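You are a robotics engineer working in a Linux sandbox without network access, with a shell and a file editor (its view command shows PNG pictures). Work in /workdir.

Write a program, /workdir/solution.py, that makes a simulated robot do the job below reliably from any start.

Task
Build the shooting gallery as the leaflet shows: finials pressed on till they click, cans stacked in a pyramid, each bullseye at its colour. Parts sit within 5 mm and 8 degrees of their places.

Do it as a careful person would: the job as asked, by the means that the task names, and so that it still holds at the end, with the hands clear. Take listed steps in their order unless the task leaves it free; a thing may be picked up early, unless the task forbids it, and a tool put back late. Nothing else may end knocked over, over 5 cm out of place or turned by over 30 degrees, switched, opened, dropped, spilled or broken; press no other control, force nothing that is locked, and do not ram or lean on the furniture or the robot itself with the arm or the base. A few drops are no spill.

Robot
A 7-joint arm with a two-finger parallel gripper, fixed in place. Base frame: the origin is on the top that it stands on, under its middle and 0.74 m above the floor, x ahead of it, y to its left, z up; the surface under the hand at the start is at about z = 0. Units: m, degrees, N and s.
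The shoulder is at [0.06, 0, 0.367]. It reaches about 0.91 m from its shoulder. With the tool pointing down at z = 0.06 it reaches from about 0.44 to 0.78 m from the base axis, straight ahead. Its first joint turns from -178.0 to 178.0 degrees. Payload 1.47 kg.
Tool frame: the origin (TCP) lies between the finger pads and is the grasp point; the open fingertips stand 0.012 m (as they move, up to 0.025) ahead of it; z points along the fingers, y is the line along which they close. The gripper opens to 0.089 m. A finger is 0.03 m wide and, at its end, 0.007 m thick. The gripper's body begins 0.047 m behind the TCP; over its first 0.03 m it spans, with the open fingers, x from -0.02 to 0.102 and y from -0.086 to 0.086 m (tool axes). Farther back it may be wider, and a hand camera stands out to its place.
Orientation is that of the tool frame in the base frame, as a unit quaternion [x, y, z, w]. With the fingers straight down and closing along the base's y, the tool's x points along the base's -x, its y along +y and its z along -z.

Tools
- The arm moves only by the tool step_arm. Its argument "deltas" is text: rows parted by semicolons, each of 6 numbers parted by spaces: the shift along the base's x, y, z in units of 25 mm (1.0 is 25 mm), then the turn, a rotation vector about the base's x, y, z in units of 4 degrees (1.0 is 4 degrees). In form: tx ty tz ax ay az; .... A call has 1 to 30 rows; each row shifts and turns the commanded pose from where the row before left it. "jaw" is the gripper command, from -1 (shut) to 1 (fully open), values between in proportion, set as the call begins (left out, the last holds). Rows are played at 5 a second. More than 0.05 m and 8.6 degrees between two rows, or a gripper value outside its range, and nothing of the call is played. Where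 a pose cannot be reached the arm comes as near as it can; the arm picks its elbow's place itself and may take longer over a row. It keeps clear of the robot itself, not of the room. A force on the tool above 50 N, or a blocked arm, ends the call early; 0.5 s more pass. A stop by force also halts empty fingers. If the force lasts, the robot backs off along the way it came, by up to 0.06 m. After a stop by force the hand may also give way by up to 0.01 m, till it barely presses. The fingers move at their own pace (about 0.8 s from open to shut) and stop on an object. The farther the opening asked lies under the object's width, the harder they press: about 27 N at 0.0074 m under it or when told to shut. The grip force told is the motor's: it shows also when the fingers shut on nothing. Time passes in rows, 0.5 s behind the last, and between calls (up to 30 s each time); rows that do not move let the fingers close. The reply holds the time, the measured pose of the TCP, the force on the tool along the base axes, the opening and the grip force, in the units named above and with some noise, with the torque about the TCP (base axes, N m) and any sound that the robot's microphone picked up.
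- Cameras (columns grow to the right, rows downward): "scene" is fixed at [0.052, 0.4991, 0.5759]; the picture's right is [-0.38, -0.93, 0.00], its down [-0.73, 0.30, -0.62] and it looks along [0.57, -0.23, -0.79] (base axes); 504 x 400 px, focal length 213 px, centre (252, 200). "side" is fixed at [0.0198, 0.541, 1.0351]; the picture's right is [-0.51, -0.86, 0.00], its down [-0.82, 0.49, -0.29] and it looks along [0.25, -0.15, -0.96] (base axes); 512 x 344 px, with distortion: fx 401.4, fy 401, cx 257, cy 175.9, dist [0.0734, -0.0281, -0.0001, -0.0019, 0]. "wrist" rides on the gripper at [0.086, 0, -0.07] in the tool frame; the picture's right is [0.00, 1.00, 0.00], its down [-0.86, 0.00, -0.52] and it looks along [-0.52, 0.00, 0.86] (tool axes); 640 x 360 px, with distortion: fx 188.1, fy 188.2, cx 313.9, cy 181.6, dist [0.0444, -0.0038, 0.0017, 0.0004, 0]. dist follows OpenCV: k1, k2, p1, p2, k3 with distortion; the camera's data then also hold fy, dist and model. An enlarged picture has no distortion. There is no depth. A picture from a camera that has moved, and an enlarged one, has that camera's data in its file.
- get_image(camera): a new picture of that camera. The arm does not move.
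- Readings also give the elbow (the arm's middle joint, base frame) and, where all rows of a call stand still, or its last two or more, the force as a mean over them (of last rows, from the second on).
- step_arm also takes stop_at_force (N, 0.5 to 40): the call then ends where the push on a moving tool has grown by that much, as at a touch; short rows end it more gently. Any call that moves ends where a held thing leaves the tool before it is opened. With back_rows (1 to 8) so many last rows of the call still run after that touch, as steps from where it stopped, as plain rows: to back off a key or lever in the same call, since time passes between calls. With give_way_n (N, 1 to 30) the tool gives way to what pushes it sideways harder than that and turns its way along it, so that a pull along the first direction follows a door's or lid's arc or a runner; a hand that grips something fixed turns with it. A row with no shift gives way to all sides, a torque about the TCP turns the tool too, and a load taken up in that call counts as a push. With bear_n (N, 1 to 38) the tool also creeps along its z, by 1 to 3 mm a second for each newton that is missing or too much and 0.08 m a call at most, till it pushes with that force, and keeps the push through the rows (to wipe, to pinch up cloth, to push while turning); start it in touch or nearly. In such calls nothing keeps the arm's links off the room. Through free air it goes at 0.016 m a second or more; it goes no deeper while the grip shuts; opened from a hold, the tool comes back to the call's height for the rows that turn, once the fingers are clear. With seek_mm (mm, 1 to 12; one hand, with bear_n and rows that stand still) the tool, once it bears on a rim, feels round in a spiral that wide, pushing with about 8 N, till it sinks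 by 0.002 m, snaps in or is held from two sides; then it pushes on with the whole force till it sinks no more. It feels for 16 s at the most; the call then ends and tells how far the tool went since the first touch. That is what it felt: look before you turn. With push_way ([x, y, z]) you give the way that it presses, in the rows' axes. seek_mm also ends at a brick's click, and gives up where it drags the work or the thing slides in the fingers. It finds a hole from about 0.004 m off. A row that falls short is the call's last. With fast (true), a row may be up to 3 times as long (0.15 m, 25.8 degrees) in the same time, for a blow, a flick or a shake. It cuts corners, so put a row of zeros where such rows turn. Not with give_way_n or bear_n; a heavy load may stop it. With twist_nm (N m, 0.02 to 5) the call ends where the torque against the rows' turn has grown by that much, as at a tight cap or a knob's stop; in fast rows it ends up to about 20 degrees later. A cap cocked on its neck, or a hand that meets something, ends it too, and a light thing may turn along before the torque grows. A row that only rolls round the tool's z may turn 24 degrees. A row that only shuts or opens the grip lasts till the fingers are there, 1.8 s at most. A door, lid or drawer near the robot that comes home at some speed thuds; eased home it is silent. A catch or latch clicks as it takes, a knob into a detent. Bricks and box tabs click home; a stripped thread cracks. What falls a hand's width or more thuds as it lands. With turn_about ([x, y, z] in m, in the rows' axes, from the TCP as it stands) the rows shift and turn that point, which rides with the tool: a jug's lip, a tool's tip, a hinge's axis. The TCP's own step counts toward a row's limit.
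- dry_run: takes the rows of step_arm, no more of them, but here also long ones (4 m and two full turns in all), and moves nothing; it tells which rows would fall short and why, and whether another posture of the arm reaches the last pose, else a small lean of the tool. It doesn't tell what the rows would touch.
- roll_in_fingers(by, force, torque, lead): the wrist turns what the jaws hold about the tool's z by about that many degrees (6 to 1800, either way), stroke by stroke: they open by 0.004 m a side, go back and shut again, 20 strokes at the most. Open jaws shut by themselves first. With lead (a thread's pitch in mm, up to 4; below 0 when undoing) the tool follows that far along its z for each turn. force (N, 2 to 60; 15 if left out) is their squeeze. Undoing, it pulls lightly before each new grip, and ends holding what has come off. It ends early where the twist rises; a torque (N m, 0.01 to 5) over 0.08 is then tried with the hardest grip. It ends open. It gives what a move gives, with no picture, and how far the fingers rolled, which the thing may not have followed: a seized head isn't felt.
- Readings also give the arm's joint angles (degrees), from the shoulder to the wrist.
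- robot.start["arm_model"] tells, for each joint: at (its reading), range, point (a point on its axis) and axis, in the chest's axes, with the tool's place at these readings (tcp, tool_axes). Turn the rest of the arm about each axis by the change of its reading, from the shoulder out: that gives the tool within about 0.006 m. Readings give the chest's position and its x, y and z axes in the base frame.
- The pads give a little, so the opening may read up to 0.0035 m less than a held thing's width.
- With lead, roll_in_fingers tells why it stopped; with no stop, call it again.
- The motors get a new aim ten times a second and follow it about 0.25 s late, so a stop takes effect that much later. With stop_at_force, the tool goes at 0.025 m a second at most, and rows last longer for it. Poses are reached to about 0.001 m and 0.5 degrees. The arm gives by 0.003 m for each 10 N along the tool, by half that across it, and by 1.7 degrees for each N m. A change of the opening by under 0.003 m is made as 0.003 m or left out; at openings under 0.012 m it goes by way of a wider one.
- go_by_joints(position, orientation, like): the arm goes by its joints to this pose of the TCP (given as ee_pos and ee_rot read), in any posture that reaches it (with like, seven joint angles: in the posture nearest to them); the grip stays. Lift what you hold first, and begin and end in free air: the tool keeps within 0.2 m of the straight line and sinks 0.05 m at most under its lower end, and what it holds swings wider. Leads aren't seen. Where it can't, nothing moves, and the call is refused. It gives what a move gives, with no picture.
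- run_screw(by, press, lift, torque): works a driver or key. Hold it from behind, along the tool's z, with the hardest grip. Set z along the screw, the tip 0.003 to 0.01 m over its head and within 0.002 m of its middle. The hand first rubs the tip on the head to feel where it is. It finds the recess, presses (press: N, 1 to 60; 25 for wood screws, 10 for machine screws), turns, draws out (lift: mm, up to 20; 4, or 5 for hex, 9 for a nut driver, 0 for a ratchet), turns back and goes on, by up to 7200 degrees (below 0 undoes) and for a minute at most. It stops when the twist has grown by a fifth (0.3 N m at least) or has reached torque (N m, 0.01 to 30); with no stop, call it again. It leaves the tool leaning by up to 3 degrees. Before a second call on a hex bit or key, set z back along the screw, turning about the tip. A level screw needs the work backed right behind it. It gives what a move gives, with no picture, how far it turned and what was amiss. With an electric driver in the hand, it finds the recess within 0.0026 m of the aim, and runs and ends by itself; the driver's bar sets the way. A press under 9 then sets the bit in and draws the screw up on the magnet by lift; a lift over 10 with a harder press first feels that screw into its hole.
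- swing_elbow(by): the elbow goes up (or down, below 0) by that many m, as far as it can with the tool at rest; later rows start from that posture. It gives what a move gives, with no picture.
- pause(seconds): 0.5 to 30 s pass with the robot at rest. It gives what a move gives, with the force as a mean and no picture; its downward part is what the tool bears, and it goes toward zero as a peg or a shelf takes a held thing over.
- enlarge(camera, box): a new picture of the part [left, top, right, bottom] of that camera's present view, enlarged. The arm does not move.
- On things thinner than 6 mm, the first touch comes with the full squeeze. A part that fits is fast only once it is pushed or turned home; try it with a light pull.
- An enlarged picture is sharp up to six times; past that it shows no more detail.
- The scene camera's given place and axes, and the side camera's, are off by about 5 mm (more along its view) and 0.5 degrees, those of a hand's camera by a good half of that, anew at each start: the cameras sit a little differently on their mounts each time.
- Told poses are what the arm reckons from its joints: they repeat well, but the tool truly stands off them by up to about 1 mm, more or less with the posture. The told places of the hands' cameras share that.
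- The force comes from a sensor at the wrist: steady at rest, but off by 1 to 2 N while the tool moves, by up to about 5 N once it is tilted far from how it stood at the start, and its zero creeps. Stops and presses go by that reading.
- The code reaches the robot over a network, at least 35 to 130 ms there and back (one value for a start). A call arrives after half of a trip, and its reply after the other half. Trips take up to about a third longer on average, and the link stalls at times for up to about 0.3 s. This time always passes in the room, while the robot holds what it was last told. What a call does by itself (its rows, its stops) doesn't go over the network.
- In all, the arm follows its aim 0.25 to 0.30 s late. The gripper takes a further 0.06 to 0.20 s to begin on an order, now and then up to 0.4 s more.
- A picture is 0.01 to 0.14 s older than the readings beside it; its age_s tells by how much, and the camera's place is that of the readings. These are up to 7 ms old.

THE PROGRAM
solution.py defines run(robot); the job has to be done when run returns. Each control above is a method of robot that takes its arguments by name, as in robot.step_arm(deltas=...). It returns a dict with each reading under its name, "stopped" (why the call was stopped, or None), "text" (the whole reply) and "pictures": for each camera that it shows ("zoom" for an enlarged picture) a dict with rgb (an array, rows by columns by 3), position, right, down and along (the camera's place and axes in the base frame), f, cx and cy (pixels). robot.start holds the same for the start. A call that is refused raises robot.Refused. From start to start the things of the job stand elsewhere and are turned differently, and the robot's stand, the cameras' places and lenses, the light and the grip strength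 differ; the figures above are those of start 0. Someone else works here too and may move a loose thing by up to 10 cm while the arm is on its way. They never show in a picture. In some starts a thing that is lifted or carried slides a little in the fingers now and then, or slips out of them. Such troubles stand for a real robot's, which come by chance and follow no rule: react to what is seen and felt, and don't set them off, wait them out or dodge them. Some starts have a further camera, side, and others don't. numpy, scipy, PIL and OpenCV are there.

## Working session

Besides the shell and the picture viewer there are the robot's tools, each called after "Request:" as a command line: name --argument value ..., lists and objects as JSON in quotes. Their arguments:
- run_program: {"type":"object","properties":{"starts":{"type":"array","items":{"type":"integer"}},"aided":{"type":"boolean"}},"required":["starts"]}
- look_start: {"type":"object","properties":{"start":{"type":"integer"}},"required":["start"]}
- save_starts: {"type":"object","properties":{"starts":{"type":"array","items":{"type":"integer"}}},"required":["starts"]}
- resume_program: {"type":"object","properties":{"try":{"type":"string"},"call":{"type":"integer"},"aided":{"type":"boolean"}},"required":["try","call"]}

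Start 0 reads:
t: 0.0
ee_pos: [0.4648, 0.2627, 0.3031]
ee_rot: [0.0, 1.0, 0.0, 0.0]
wrist_force: [0.0, 0.0, 0.0]
torque: [0.0, 0.0, 0.0]
opening: 0.0888
finger_force: 0.1
joint angles: [16.6, 4.0, 16.7, 116.5, -1.3, 59.7, -146.1]
elbow: [0.1229, 0.0349, 0.6559]
chest position: [0.0002, -0.0001, 0.3669]
chest axes: [[1.0, 0.0004, 0.0], [-0.0004, 1.0, 0.0], [0.0, 0.0, 1.0]]
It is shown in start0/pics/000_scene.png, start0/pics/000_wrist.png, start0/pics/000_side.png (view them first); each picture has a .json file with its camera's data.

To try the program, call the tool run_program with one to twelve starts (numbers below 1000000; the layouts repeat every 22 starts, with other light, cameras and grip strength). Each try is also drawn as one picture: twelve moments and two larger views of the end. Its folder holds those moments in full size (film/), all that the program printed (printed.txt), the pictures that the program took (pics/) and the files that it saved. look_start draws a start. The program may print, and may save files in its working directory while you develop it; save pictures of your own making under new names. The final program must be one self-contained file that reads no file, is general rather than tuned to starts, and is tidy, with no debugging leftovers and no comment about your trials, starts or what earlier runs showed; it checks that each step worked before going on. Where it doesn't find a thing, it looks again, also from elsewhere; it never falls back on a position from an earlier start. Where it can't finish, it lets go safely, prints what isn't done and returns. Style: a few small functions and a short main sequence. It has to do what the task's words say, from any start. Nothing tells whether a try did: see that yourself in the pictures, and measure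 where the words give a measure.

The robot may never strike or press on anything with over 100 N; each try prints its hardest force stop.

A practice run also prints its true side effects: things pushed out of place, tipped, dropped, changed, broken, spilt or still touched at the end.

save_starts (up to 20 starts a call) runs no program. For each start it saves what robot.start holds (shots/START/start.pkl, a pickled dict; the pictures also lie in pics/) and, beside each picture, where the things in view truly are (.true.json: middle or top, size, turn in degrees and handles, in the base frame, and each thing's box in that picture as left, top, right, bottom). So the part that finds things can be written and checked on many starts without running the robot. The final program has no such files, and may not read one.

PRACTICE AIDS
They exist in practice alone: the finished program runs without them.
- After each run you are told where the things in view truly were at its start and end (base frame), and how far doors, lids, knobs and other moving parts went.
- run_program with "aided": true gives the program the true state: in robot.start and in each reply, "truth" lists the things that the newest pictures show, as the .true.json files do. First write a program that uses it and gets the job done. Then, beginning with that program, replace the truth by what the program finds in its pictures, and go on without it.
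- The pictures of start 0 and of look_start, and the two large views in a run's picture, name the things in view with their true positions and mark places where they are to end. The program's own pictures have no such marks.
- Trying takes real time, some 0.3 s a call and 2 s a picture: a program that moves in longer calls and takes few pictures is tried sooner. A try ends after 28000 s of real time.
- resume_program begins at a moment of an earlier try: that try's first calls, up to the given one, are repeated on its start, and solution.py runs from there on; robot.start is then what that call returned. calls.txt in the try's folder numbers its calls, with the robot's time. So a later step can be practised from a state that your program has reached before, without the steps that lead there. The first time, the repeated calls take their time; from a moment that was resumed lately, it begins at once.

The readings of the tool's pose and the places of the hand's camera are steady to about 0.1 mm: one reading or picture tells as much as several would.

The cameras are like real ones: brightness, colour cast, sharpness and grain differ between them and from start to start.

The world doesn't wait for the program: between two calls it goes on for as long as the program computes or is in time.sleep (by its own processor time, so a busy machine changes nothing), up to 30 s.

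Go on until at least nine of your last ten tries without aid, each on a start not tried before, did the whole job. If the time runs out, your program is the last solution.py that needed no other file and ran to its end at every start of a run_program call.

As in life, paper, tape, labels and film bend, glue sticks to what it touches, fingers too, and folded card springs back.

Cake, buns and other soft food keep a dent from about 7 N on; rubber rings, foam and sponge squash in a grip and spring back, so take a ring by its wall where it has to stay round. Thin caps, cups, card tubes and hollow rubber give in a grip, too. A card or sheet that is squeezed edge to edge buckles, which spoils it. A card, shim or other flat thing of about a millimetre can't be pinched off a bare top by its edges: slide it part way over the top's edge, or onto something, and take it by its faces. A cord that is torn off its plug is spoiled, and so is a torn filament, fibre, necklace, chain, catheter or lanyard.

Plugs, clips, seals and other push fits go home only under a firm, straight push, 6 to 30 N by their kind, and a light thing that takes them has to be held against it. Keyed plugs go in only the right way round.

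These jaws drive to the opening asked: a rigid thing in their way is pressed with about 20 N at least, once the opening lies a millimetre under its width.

```bash
cd /workdir; ls -laR . | head -50; cat start0/pics/*.json; nproc; python3 -V
```

```text
.:
total 16
drwxr-xr-x  4 agent agent 4096 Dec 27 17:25 .
drwxr-xr-x 22 root  root  4096 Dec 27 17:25 ..
drwxr-xr-x  2 agent agent 4096 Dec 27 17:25 pics
drwxr-xr-x  3 agent agent 4096 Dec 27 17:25 start0

./pics:
total 8
drwxr-xr-x 2 agent agent 4096 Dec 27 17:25 .
drwxr-xr-x 4 agent agent 4096 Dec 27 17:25 ..

./start0:
total 12
drwxr-xr-x 3 agent agent 4096 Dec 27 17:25 .
drwxr-xr-x 4 agent agent 4096 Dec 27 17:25 ..
drwxr-xr-x 2 agent agent 4096 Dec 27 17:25 pics

./start0/pics:
total 980
drwxr-xr-x 2 agent agent   4096 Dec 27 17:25 .
drwxr-xr-x 3 agent agent   4096 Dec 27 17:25 ..
-rw-r--r-- 1 agent agent    197 Jan  1  1970 000_scene.json
-rw-r--r-- 1 agent agent 316673 Jan  1  1970 000_scene.png
-rw-r--r-- 1 agent agent    276 Jan  1  1970 000_side.json
-rw-r--r-- 1 agent agent 278868 Jan  1  1970 000_side.png
-rw-r--r-- 1 agent agent    271 Jan  1  1970 000_wrist.json
-rw-r--r-- 1 agent agent 380904 Jan  1  1970 000_wrist.png
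{"position": [0.052, 0.4991, 0.5759], "right": [-0.3794, -0.9252, 0.0], "down": [-0.7283, 0.2986, -0.6168], "along": [0.5707, -0.234, -0.7871], "f": 213.2, "cx": 252.0, "cy": 200.0, "age_s": 0.067}{"position": [0.0198, 0.541, 1.0351], "right": [-0.5113, -0.8594, 0.0], "down": [-0.8216, 0.4888, -0.2933], "along": [0.252, -0.1499, -0.956], "f": 401.4, "cx": 257.0, "cy": 175.9, "fy": 401.0, "dist": [0.0734, -0.0281, -0.0001, -0.0019, 0], "model": "radial", "age_s": 0.085}{"position": [0.3785, 0.2633, 0.373], "right": [-0.0011, 1.0, 0.0012], "down": [0.8565, 0.0003, 0.5161], "along": [0.5161, 0.0016, -0.8565], "f": 188.1, "cx": 313.9, "cy": 181.6, "fy": 188.2, "dist": [0.0444, -0.0038, 0.0017, 0.0004, 0], "model": "radial", "age_s": 0.05}2
Python 3.13.15
```

View /workdir/start0/pics/000_scene.png

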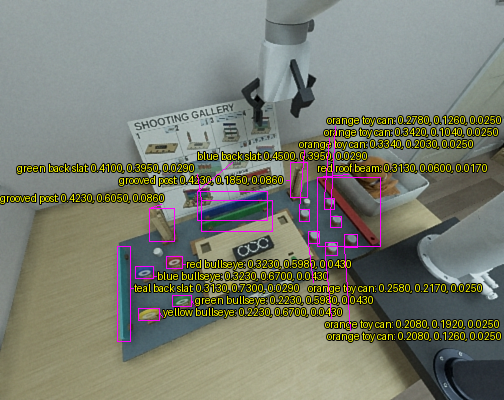

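View /workdir/start0/pics/000_wrist.png

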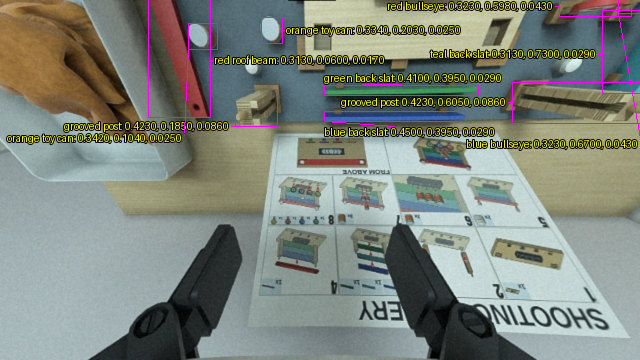

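View /workdir/start0/pics/000_side.png

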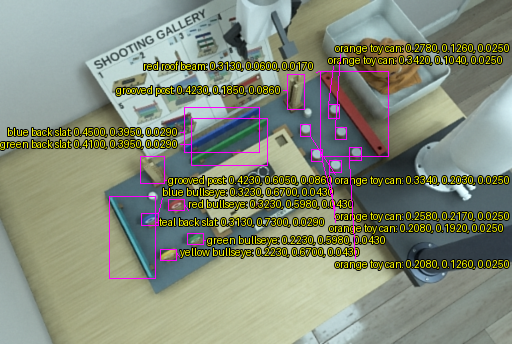

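Request:
save_starts --starts '[0,1,2,3,4,5,6,7,8,9,10,11,12,13,14,15,16,17,18,19]'

```text
shots/0: start.pkl, pics/000_scene.true.json, pics/000_wrist.true.json, pics/000_side.true.json
shots/1: start.pkl, pics/000_scene.true.json, pics/000_wrist.true.json, pics/000_side.true.json
shots/2: start.pkl, pics/000_scene.true.json, pics/000_wrist.true.json, pics/000_side.true.json
shots/3: start.pkl, pics/000_scene.true.json, pics/000_wrist.true.json, pics/000_side.true.json
shots/4: start.pkl, pics/000_scene.true.json, pics/000_wrist.true.json, pics/000_side.true.json
shots/5: start.pkl, pics/000_scene.true.json, pics/000_wrist.true.json, pics/000_side.true.json
shots/6: start.pkl, pics/000_scene.true.json, pics/000_wrist.true.json, pics/000_side.true.json
shots/7: start.pkl, pics/000_scene.true.json, pics/000_wrist.true.json, pics/000_side.true.json
shots/8: start.pkl, pics/000_scene.true.json, pics/000_wrist.true.json, pics/000_side.true.json
shots/9: start.pkl, pics/000_scene.true.json, pics/000_wrist.true.json, pics/000_side.true.json
shots/10: start.pkl, pics/000_scene.true.json, pics/000_wrist.true.json, pics/000_side.true.json
shots/11: start.pkl, pics/000_scene.true.json, pics/000_wrist.true.json, pics/000_side.true.json
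shots/12: start.pkl, pics/000_scene.true.json, pics/000_wrist.true.json, pics/000_side.true.json
shots/13: start.pkl, pics/000_scene.true.json, pics/000_wrist.true.json, pics/000_side.true.json
shots/14: start.pkl, pics/000_scene.true.json, pics/000_wrist.true.json, pics/000_side.true.json
shots/15: start.pkl, pics/000_scene.true.json, pics/000_wrist.true.json, pics/000_side.true.json
shots/16: start.pkl, pics/000_scene.true.json, pics/000_wrist.true.json, pics/000_side.true.json
shots/17: start.pkl, pics/000_scene.true.json, pics/000_wrist.true.json, pics/000_side.true.json
shots/18: start.pkl, pics/000_scene.true.json, pics/000_wrist.true.json, pics/000_side.true.json
shots/19: start.pkl, pics/000_scene.true.json, pics/000_wrist.true.json, pics/000_side.true.json
```

Request:
look_start --start 1

```text
t: 0.0
ee_pos: [0.4965, -0.1971, 0.274]
ee_rot: [-0.001, 1.0, 0.0, 0.0]
wrist_force: [0.0, 0.0, 0.0]
torque: [0.0, 0.0, 0.0]
opening: 0.0887
finger_force: 0.1
joint angles: [-19.2, 5.1, -5.2, 120.1, 0.6, 54.8, 155.2]
elbow: [0.132, -0.0299, 0.654]
chest position: [-0.0001, 0.0001, 0.367]
chest axes: [[1.0, 0.0, 0.0], [0.0, 1.0, 0.0], [0.0, 0.0, 1.0]]
pictures: runs/002_start1/pics/000_scene.png, runs/002_start1/pics/000_wrist.png, runs/002_start1/pics/000_side.png
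```

```bash
cd /workdir; ls shots/0 shots/0/pics; cat shots/0/pics/000_scene.true.json; echo; python3 -c "
import pickle
d=pickle.load(open('shots/0/start.pkl','rb'))
for k,v in d.items():
    if k!='pictures': print(k,v)
for k,v in d['pictures'].items(): print(k,{a:(b if a!='rgb' else b.shape) for a,b in v.items()})
"
```

```text
shots/0:
pics
start.pkl

shots/0/pics:
000_scene.json
000_scene.png
000_scene.true.json
000_side.json
000_side.png
000_side.true.json
000_wrist.json
000_wrist.png
000_wrist.true.json
{"time_s": 0.0, "things": [{"name": "grooved post", "centre": [0.423, 0.605, 0.086], "size": [0.024, 0.028, 0.149], "yaw": -90.0, "tilt": 0, "foot_top_z": [0.011, 0.16], "box": [149, 208, 174, 241]}, {"name": "grooved post", "centre": [0.423, 0.185, 0.086], "size": [0.024, 0.028, 0.149], "yaw": 90.0, "tilt": 0, "foot_top_z": [0.011, 0.16], "box": [290, 162, 307, 197]}, {"name": "green back slat", "centre": [0.41, 0.395, 0.029], "size": [0.229, 0.006, 0.036], "yaw": -90.0, "tilt": 0, "foot_top_z": [0.011, 0.047], "box": [201, 200, 272, 231]}, {"name": "teal back slat", "centre": [0.313, 0.73, 0.029], "size": [0.229, 0.006, 0.036], "yaw": 0.0, "tilt": 0, "foot_top_z": [0.011, 0.047], "box": [117, 246, 130, 341]}, {"name": "blue back slat", "centre": [0.45, 0.395, 0.029], "size": [0.229, 0.006, 0.036], "yaw": -90.0, "tilt": 0, "foot_top_z": [0.011, 0.047], "box": [197, 191, 267, 220]}, {"name": "red roof beam", "centre": [0.313, 0.06, 0.017], "size": [0.28, 0.028, 0.012], "yaw": 0.0, "tilt": 0, "foot_top_z": [0.011, 0.023], "box": [317, 177, 380, 246]}, {"name": "yellow bullseye", "centre": [0.223, 0.67, 0.043], "size": [0.04, 0.006, 0.063], "yaw": -90.0, "tilt": 0, "foot_top_z": [0.011, 0.074], "box": [138, 308, 159, 320]}, {"name": "red bullseye", "centre": [0.323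, 0.598, 0.043], "size": [0.04, 0.006, 0.063], "yaw": -90.0, "tilt": 0, "foot_top_z": [0.011, 0.074], "box": [166, 256, 182, 268]}, {"name": "blue bullseye", "centre": [0.323, 0.67, 0.043], "size": [0.04, 0.006, 0.063], "yaw": -90.0, "tilt": 0, "foot_top_z": [0.011, 0.074], "box": [135, 266, 153, 278]}, {"name": "green bullseye", "centre": [0.223, 0.598, 0.043], "size": [0.04, 0.006, 0.063], "yaw": -90.0, "tilt": 0, "foot_top_z": [0.011, 0.074], "box": [172, 295, 191, 306]}, {"name": "orange toy can", "centre": [0.334, 0.203, 0.025], "size": [0.025, 0.025, 0.028], "yaw": -13.0, "tilt": 0, "foot_top_z": [0.011, 0.039], "box": [299, 209, 309, 221]}, {"name": "orange toy can", "centre": [0.342, 0.104, 0.025], "size": [0.025, 0.025, 0.028], "yaw": -89.0, "tilt": 0, "foot_top_z": [0.011, 0.039], "box": [324, 198, 334, 209]}, {"name": "orange toy can", "centre": [0.258, 0.217, 0.025], "size": [0.025, 0.025, 0.028], "yaw": 163.0, "tilt": 0, "foot_top_z": [0.011, 0.039], "box": [308, 231, 319, 243]}, {"name": "orange toy can", "centre": [0.278, 0.126, 0.025], "size": [0.025, 0.025, 0.028], "yaw": -90.0, "tilt": 0, "foot_top_z": [0.011, 0.039], "box": [330, 216, 341, 227]}, {"name": "orange toy can", "centre": [0.208, 0.192, 0.025], "size": [0.025, 0.025, 0.028], "yaw": -90.0, "tilt": 0, "foot_top_z": [0.011, 0.039], "box": [325, 242, 337, 255]}, {"name": "orange toy can", "centre": [0.208, 0.126, 0.025], "size": [0.025, 0.025, 0.028], "yaw": -90.0, "tilt": 0, "foot_top_z": [0.011, 0.039], "box": [344, 234, 357, 247]}]}
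stopped None
text t: 0.0
ee_pos: [0.4648, 0.2627, 0.3031]
ee_rot: [0.0, 1.0, 0.0, 0.0]
wrist_force: [0.0, 0.0, 0.0]
torque: [0.0, 0.0, 0.0]
opening: 0.0888
finger_force: 0.1
joint angles: [16.6, 4.0, 16.7, 116.5, -1.3, 59.7, -146.1]
elbow: [0.1229, 0.0349, 0.6559]
chest position: [0.0002, -0.0001, 0.3669]
chest axes: [[1.0, 0.0004, 0.0], [-0.0004, 1.0, 0.0], [0.0, 0.0, 1.0]]
t 0.0
ee_pos [0.4648, 0.2627, 0.3031]
ee_rot [0.0, 1.0, 0.0, 0.0]
wrist_force [0.0, 0.0, 0.0]
torque [0.0, 0.0, 0.0]
opening 0.0888
finger_force 0.1
joint angles [16.6, 4.0, 16.7, 116.5, -1.3, 59.7, -146.1]
elbow [0.1229, 0.0349, 0.6559]
chest position [0.0002, -0.0001, 0.3669]
chest axes [[1.0, 0.0004, 0.0], [-0.0004, 1.0, 0.0], [0.0, 0.0, 1.0]]
arm_model {'at': [16.57, 4.01, 16.73, 116.47, -1.31, 59.72, -146.1], 'range': [[-175.0, 175.0], [-116.0, 118.0], [-175.0, 175.0], [-3.0, 181.0], [-175.0, 175.0], [-95.0, 178.0], [-175.0, 175.0]], 'point': [[0.06, 0.0, 0.0], [0.06, 0.0, 0.0], [0.0796, 0.0058, 0.2923], [0.1234, 0.0346, 0.2888], [0.4022, 0.22, 0.1829], [0.4022, 0.22, 0.1829], [0.4652, 0.2624, 0.0858]], 'axis': [[0.0, 0.0, 1.0], [-0.2851, 0.9585, 0.0], [0.067, 0.0199, 0.9976], [-0.5483, 0.836, 0.0201], [0.7163, 0.4819, -0.5046], [-0.5581, 0.8298, 0.0003], [-0.0005, 0.0, -1.0]], 'slides': [False, False, False, False, False, False, False], 'tcp': [0.4651, 0.2624, -0.064], 'tool_axes': [[-1.0, -0.0003, 0.0005], [-0.0003, 1.0, 0.0], [-0.0005, 0.0, -1.0]]}
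scene {'position': array([0.052 , 0.4991, 0.5759]), 'right': array([-0.3794, -0.9252,  0.    ]), 'down': array([-0.7283,  0.2986, -0.6168]), 'along': array([ 0.5707, -0.234 , -0.7871]), 'f': 213.2, 'cx': 252.0, 'cy': 200.0, 'age_s': 0.067, 'rgb': (400, 504, 3)}
wrist {'position': array([0.3785, 0.2633, 0.373 ]), 'right': array([-0.0011,  1.    ,  0.0012]), 'down': array([8.565e-01, 3.000e-04, 5.161e-01]), 'along': array([ 0.5161,  0.0016, -0.8565]), 'f': 188.1, 'cx': 313.9, 'cy': 181.6, 'fy': 188.2, 'dist': array([ 0.0444, -0.0038,  0.0017,  0.0004,  0.    ]), 'model': 'radial', 'age_s': 0.05, 'rgb': (360, 640, 3)}
side {'position': array([0.0198, 0.541 , 1.0351]), 'right': array([-0.5113, -0.8594,  0.    ]), 'down': array([-0.8216,  0.4888, -0.2933]), 'along': array([ 0.252 , -0.1499, -0.956 ]), 'f': 401.4, 'cx': 257.0, 'cy': 175.9, 'fy': 401.0, 'dist': array([ 0.0734, -0.0281, -0.0001, -0.0019,  0.    ]), 'model': 'radial', 'age_s': 0.085, 'rgb': (344, 512, 3)}
```

View /workdir/runs/002_start1/pics/000_scene.png

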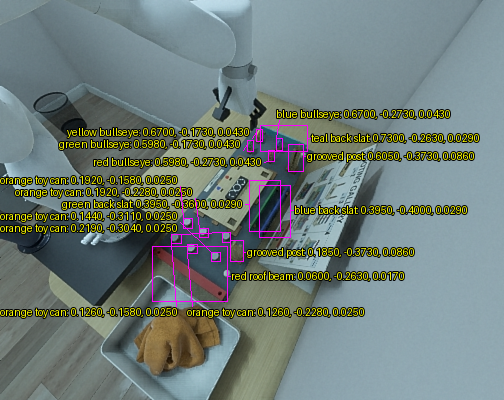

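```bash
cd /workdir; mkdir -p v; cat > mont.py <<'E'
import pickle,sys,numpy as np,cv2
def load(s): return pickle.load(open(f'shots/{s}/start.pkl','rb'))
for cam in ['scene','wrist']:
  for k,rg in enumerate([range(0,9),range(9,18)]):
    ims=[]
    for s in rg:
        im=load(s)['pictures'][cam]['rgb'][...,::-1].copy()
        im=cv2.resize(im,(600,int(600*im.shape[0]/im.shape[1])))
        cv2.putText(im,str(s),(5,25),0,0.9,(0,0,255),2); ims.append(im)
    h=max(i.shape[0] for i in ims)
    ims=[np.pad(i,((0,h-i.shape[0]),(0,0),(0,0))) for i in ims]
    cv2.imwrite(f'v/m_{cam}{k}.png',np.vstack([np.hstack(ims[i:i+3]) for i in (0,3,6)]))
for s in range(20):
    d=load(s); print(s,d['ee_pos'],d['ee_rot'],d['joint angles'],{k:(v['rgb'].shape,v['f'],list(v['position'])) for k,v in d['pictures'].items()})
E
python3 mont.py | sed 's/np.float64//g'
```

```text
0 [0.4648, 0.2627, 0.3031] [0.0, 1.0, 0.0, 0.0] [16.6, 4.0, 16.7, 116.5, -1.3, 59.7, -146.1] {'scene': ((400, 504, 3), 213.2, [(0.052), (0.4991), (0.5759)]), 'wrist': ((360, 640, 3), 188.1, [(0.3785), (0.2633), (0.373)]), 'side': ((344, 512, 3), 401.4, [(0.0198), (0.541), (1.0351)])}
1 [0.4965, -0.1971, 0.274] [-0.001, 1.0, 0.0, 0.0] [-19.2, 5.1, -5.2, 120.1, 0.6, 54.8, 155.2] {'scene': ((400, 504, 3), 211.6, [(0.0515), (-0.4991), (0.7356)]), 'wrist': ((360, 640, 3), 188.1, [(0.4097), (-0.1962), (0.3438)]), 'side': ((344, 512, 3), 420.4, [(0.5133), (-0.309), (1.0578)])}
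2 [0.3114, -0.2491, 0.3158] [0.0, 1.0, -0.001, 0.0] [-49.5, -21.8, 4.3, 140.4, 1.8, 61.4, 133.7] {'scene': ((400, 504, 3), 190.5, [(0.2207), (-0.4984), (0.5756)]), 'wrist': ((360, 640, 3), 188.1, [(0.2245), (-0.2498), (0.3861)]), 'side': ((344, 512, 3), 406.8, [(0.2792), (-0.3491), (1.068)])}
3 [0.4588, -0.0669, 0.2705] [-0.001, 1.0, -0.001, 0.001] [-98.5, -54.0, 74.6, 131.5, 53.3, 76.7, 129.2] {'scene': ((400, 504, 3), 205.4, [(0.3993), (-0.4985), (0.7356)]), 'wrist': ((360, 640, 3), 188.1, [(0.3731), (-0.067), (0.3404)]), 'side': ((344, 512, 3), 400.4, [(0.6351), (-0.0687), (1.0173)])}
4 [0.4364, 0.0624, 0.3486] [-0.001, 1.0, 0.0, 0.001] [86.5, -45.3, -60.1, 128.7, -38.7, 80.5, -136.9] {'scene': ((400, 504, 3), 208.9, [(0.2212), (-0.4987), (0.7271)]), 'wrist': ((360, 640, 3), 188.1, [(0.3508), (0.0614), (0.4186)]), 'side': ((344, 512, 3), 360.7, [(0.4837), (-0.4359), (1.0724)])}
5 [0.2092, 0.3607, 0.2886] [0.0, 1.0, 0.0, 0.0] [60.5, -12.6, 6.8, 136.8, 1.8, 55.7, -113.9] {'scene': ((400, 504, 3), 194.8, [(0.3996), (-0.4975), (0.5762)]), 'wrist': ((360, 640, 3), 188.1, [(0.1224), (0.36), (0.3586)]), 'side': ((344, 512, 3), 461.8, [(0.2294), (-0.1795), (1.0679)])}
6 [0.5269, -0.0891, 0.2617] [-0.001, 1.0, 0.0, 0.001] [65.3, 50.0, -92.3, 117.9, 52.8, 74.1, 131.9] {'scene': ((400, 504, 3), 203.7, [(0.4006), (-0.4991), (0.7353)]), 'wrist': ((360, 640, 3), 188.1, [(0.4396), (-0.0899), (0.3316)]), 'side': ((344, 512, 3), 461.8, [(0.5735), (0.1117), (1.3523)])}
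7 [0.1641, -0.3705, 0.2999] [0.002, 1.0, 0.0, 0.001] [-79.1, -14.5, 4.5, 136.8, 1.4, 57.7, 104.7] {'scene': ((400, 504, 3), 249.2, [(0.3997), (0.4974), (0.7363)]), 'wrist': ((360, 640, 3), 188.1, [(0.0769), (-0.3696), (0.3697)]), 'side': ((344, 512, 3), 362.5, [(0.2925), (0.0209), (1.0307)])}
8 [0.3908, 0.3544, 0.2696] [0.0, 1.0, 0.0, 0.0] [40.4, 6.5, 6.8, 119.1, -1.0, 54.5, -132.3] {'scene': ((400, 504, 3), 205.5, [(0.0521), (-0.6474), (0.569)]), 'wrist': ((360, 640, 3), 188.1, [(0.3045), (0.3538), (0.3396)]), 'side': ((344, 512, 3), 405.8, [(0.4135), (0.3632), (1.032)])}
9 [0.234, 0.3837, 0.3331] [0.0, 1.0, 0.0, 0.0] [59.7, -9.3, 5.6, 126.0, 1.0, 63.3, -115.2] {'scene': ((400, 504, 3), 237.8, [(0.4005), (-0.4973), (0.5679)]), 'wrist': ((360, 640, 3), 188.1, [(0.1488), (0.3841), (0.4033)]), 'side': ((344, 512, 3), 445.3, [(0.2406), (-0.2762), (1.0266)])}
10 [0.4433, -0.1331, 0.3518] [0.0, 1.0, 0.001, 0.0] [-105.2, -48.2, 65.4, 123.3, 43.0, 83.9, 124.7] {'scene': ((400, 504, 3), 231.4, [(0.3995), (-0.4988), (0.7354)]), 'wrist': ((360, 640, 3), 188.1, [(0.3571), (-0.1337), (0.4216)]), 'side': ((344, 512, 3), 459.3, [(0.4348), (-0.0282), (1.0366)])}
11 [0.391, 0.0978, 0.3621] [-0.001, 1.0, -0.001, 0.0] [70.4, -37.3, -43.2, 134.4, -25.3, 76.1, -139.9] {'scene': ((400, 504, 3), 171.0, [(0.4008), (0.4994), (0.7268)]), 'wrist': ((360, 640, 3), 188.1, [(0.3038), (0.0987), (0.4323)]), 'side': ((344, 512, 3), 455.5, [(0.1645), (0.4404), (1.0534)])}
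12 [0.3156, 0.3853, 0.3178] [0.002, 1.0, 0.001, 0.0] [49.3, -0.8, 7.0, 119.5, 0.2, 61.3, -123.6] {'scene': ((400, 504, 3), 197.4, [(0.0506), (-0.6469), (0.577)]), 'wrist': ((360, 640, 3), 188.1, [(0.2288), (0.386), (0.3879)]), 'side': ((344, 512, 3), 459.2, [(0.1935), (-0.3245), (1.0044)])}
13 [0.1828, -0.4266, 0.2709] [0.0, 1.0, 0.0, 0.0] [-74.3, -1.0, 0.4, 127.8, 0.0, 53.2, 106.0] {'scene': ((400, 504, 3), 204.3, [(0.3987), (0.4974), (0.5682)]), 'wrist': ((360, 640, 3), 188.1, [(0.0961), (-0.4275), (0.341)]), 'side': ((344, 512, 3), 356.9, [(0.2839), (-0.1484), (1.0814)])}
14 [0.2079, -0.474, 0.2572] [0.0, 1.0, 0.0, 0.0] [-68.3, 9.5, -4.6, 117.4, 0.9, 53.1, 106.7] {'scene': ((400, 504, 3), 224.1, [(0.399), (0.4973), (0.7361)]), 'wrist': ((360, 640, 3), 188.1, [(0.1209), (-0.4743), (0.3274)]), 'side': ((344, 512, 3), 461.8, [(0.3847), (-0.0713), (1.0525)])}
15 [0.3909, -0.3105, 0.2676] [0.0, 1.0, 0.0, 0.0] [-41.3, 1.0, -1.8, 126.1, 0.0, 52.9, 136.7] {'scene': ((400, 504, 3), 235.4, [(0.4003), (0.6475), (0.7361)]), 'wrist': ((360, 640, 3), 188.1, [(0.3039), (-0.3097), (0.3375)]), 'side': ((344, 512, 3), 461.2, [(0.394), (0.0698), (1.0277)])}
16 [0.3337, 0.3531, 0.3563] [0.0, 1.0, 0.0, 0.0] [45.9, -5.3, 6.1, 118.0, 0.6, 67.4, -128.3] {'scene': ((400, 504, 3), 195.7, [(0.0517), (-0.4983), (0.7276)]), 'wrist': ((360, 640, 3), 188.1, [(0.2464), (0.3536), (0.4264)]), 'side': ((344, 512, 3), 425.8, [(0.2938), (-0.1742), (1.034)])}
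17 [0.4611, -0.0411, 0.2927] [0.0, 1.0, 0.0, 0.0] [83.3, 59.4, -109.0, 129.1, 54.9, 84.0, 130.9] {'scene': ((400, 504, 3), 187.7, [(0.4007), (-0.4986), (0.7355)]), 'wrist': ((360, 640, 3), 188.1, [(0.3759), (-0.0409), (0.3629)]), 'side': ((344, 512, 3), 461.8, [(0.4154), (0.1352), (1.016)])}
18 [0.3616, -0.2807, 0.2853] [0.0, 1.0, 0.0, 0.0] [-46.4, -8.1, 3.3, 133.0, 0.6, 55.1, 136.6] {'scene': ((400, 504, 3), 218.1, [(0.3995), (-0.4989), (0.5753)]), 'wrist': ((360, 640, 3), 188.1, [(0.276), (-0.2803), (0.3554)]), 'side': ((344, 512, 3), 456.3, [(0.2974), (-0.4089), (1.0597)])}
19 [0.3121, -0.4233, 0.3071] [0.0, 1.0, 0.0, 0.0] [-57.2, 5.4, -2.1, 113.9, 0.2, 60.7, 120.6] {'scene': ((400, 504, 3), 253.3, [(0.3992), (0.4974), (0.7364)]), 'wrist': ((360, 640, 3), 188.1, [(0.2259), (-0.4229), (0.3767)]), 'side': ((344, 512, 3), 422.7, [(0.5256), (-0.0497), (1.0155)])}
```

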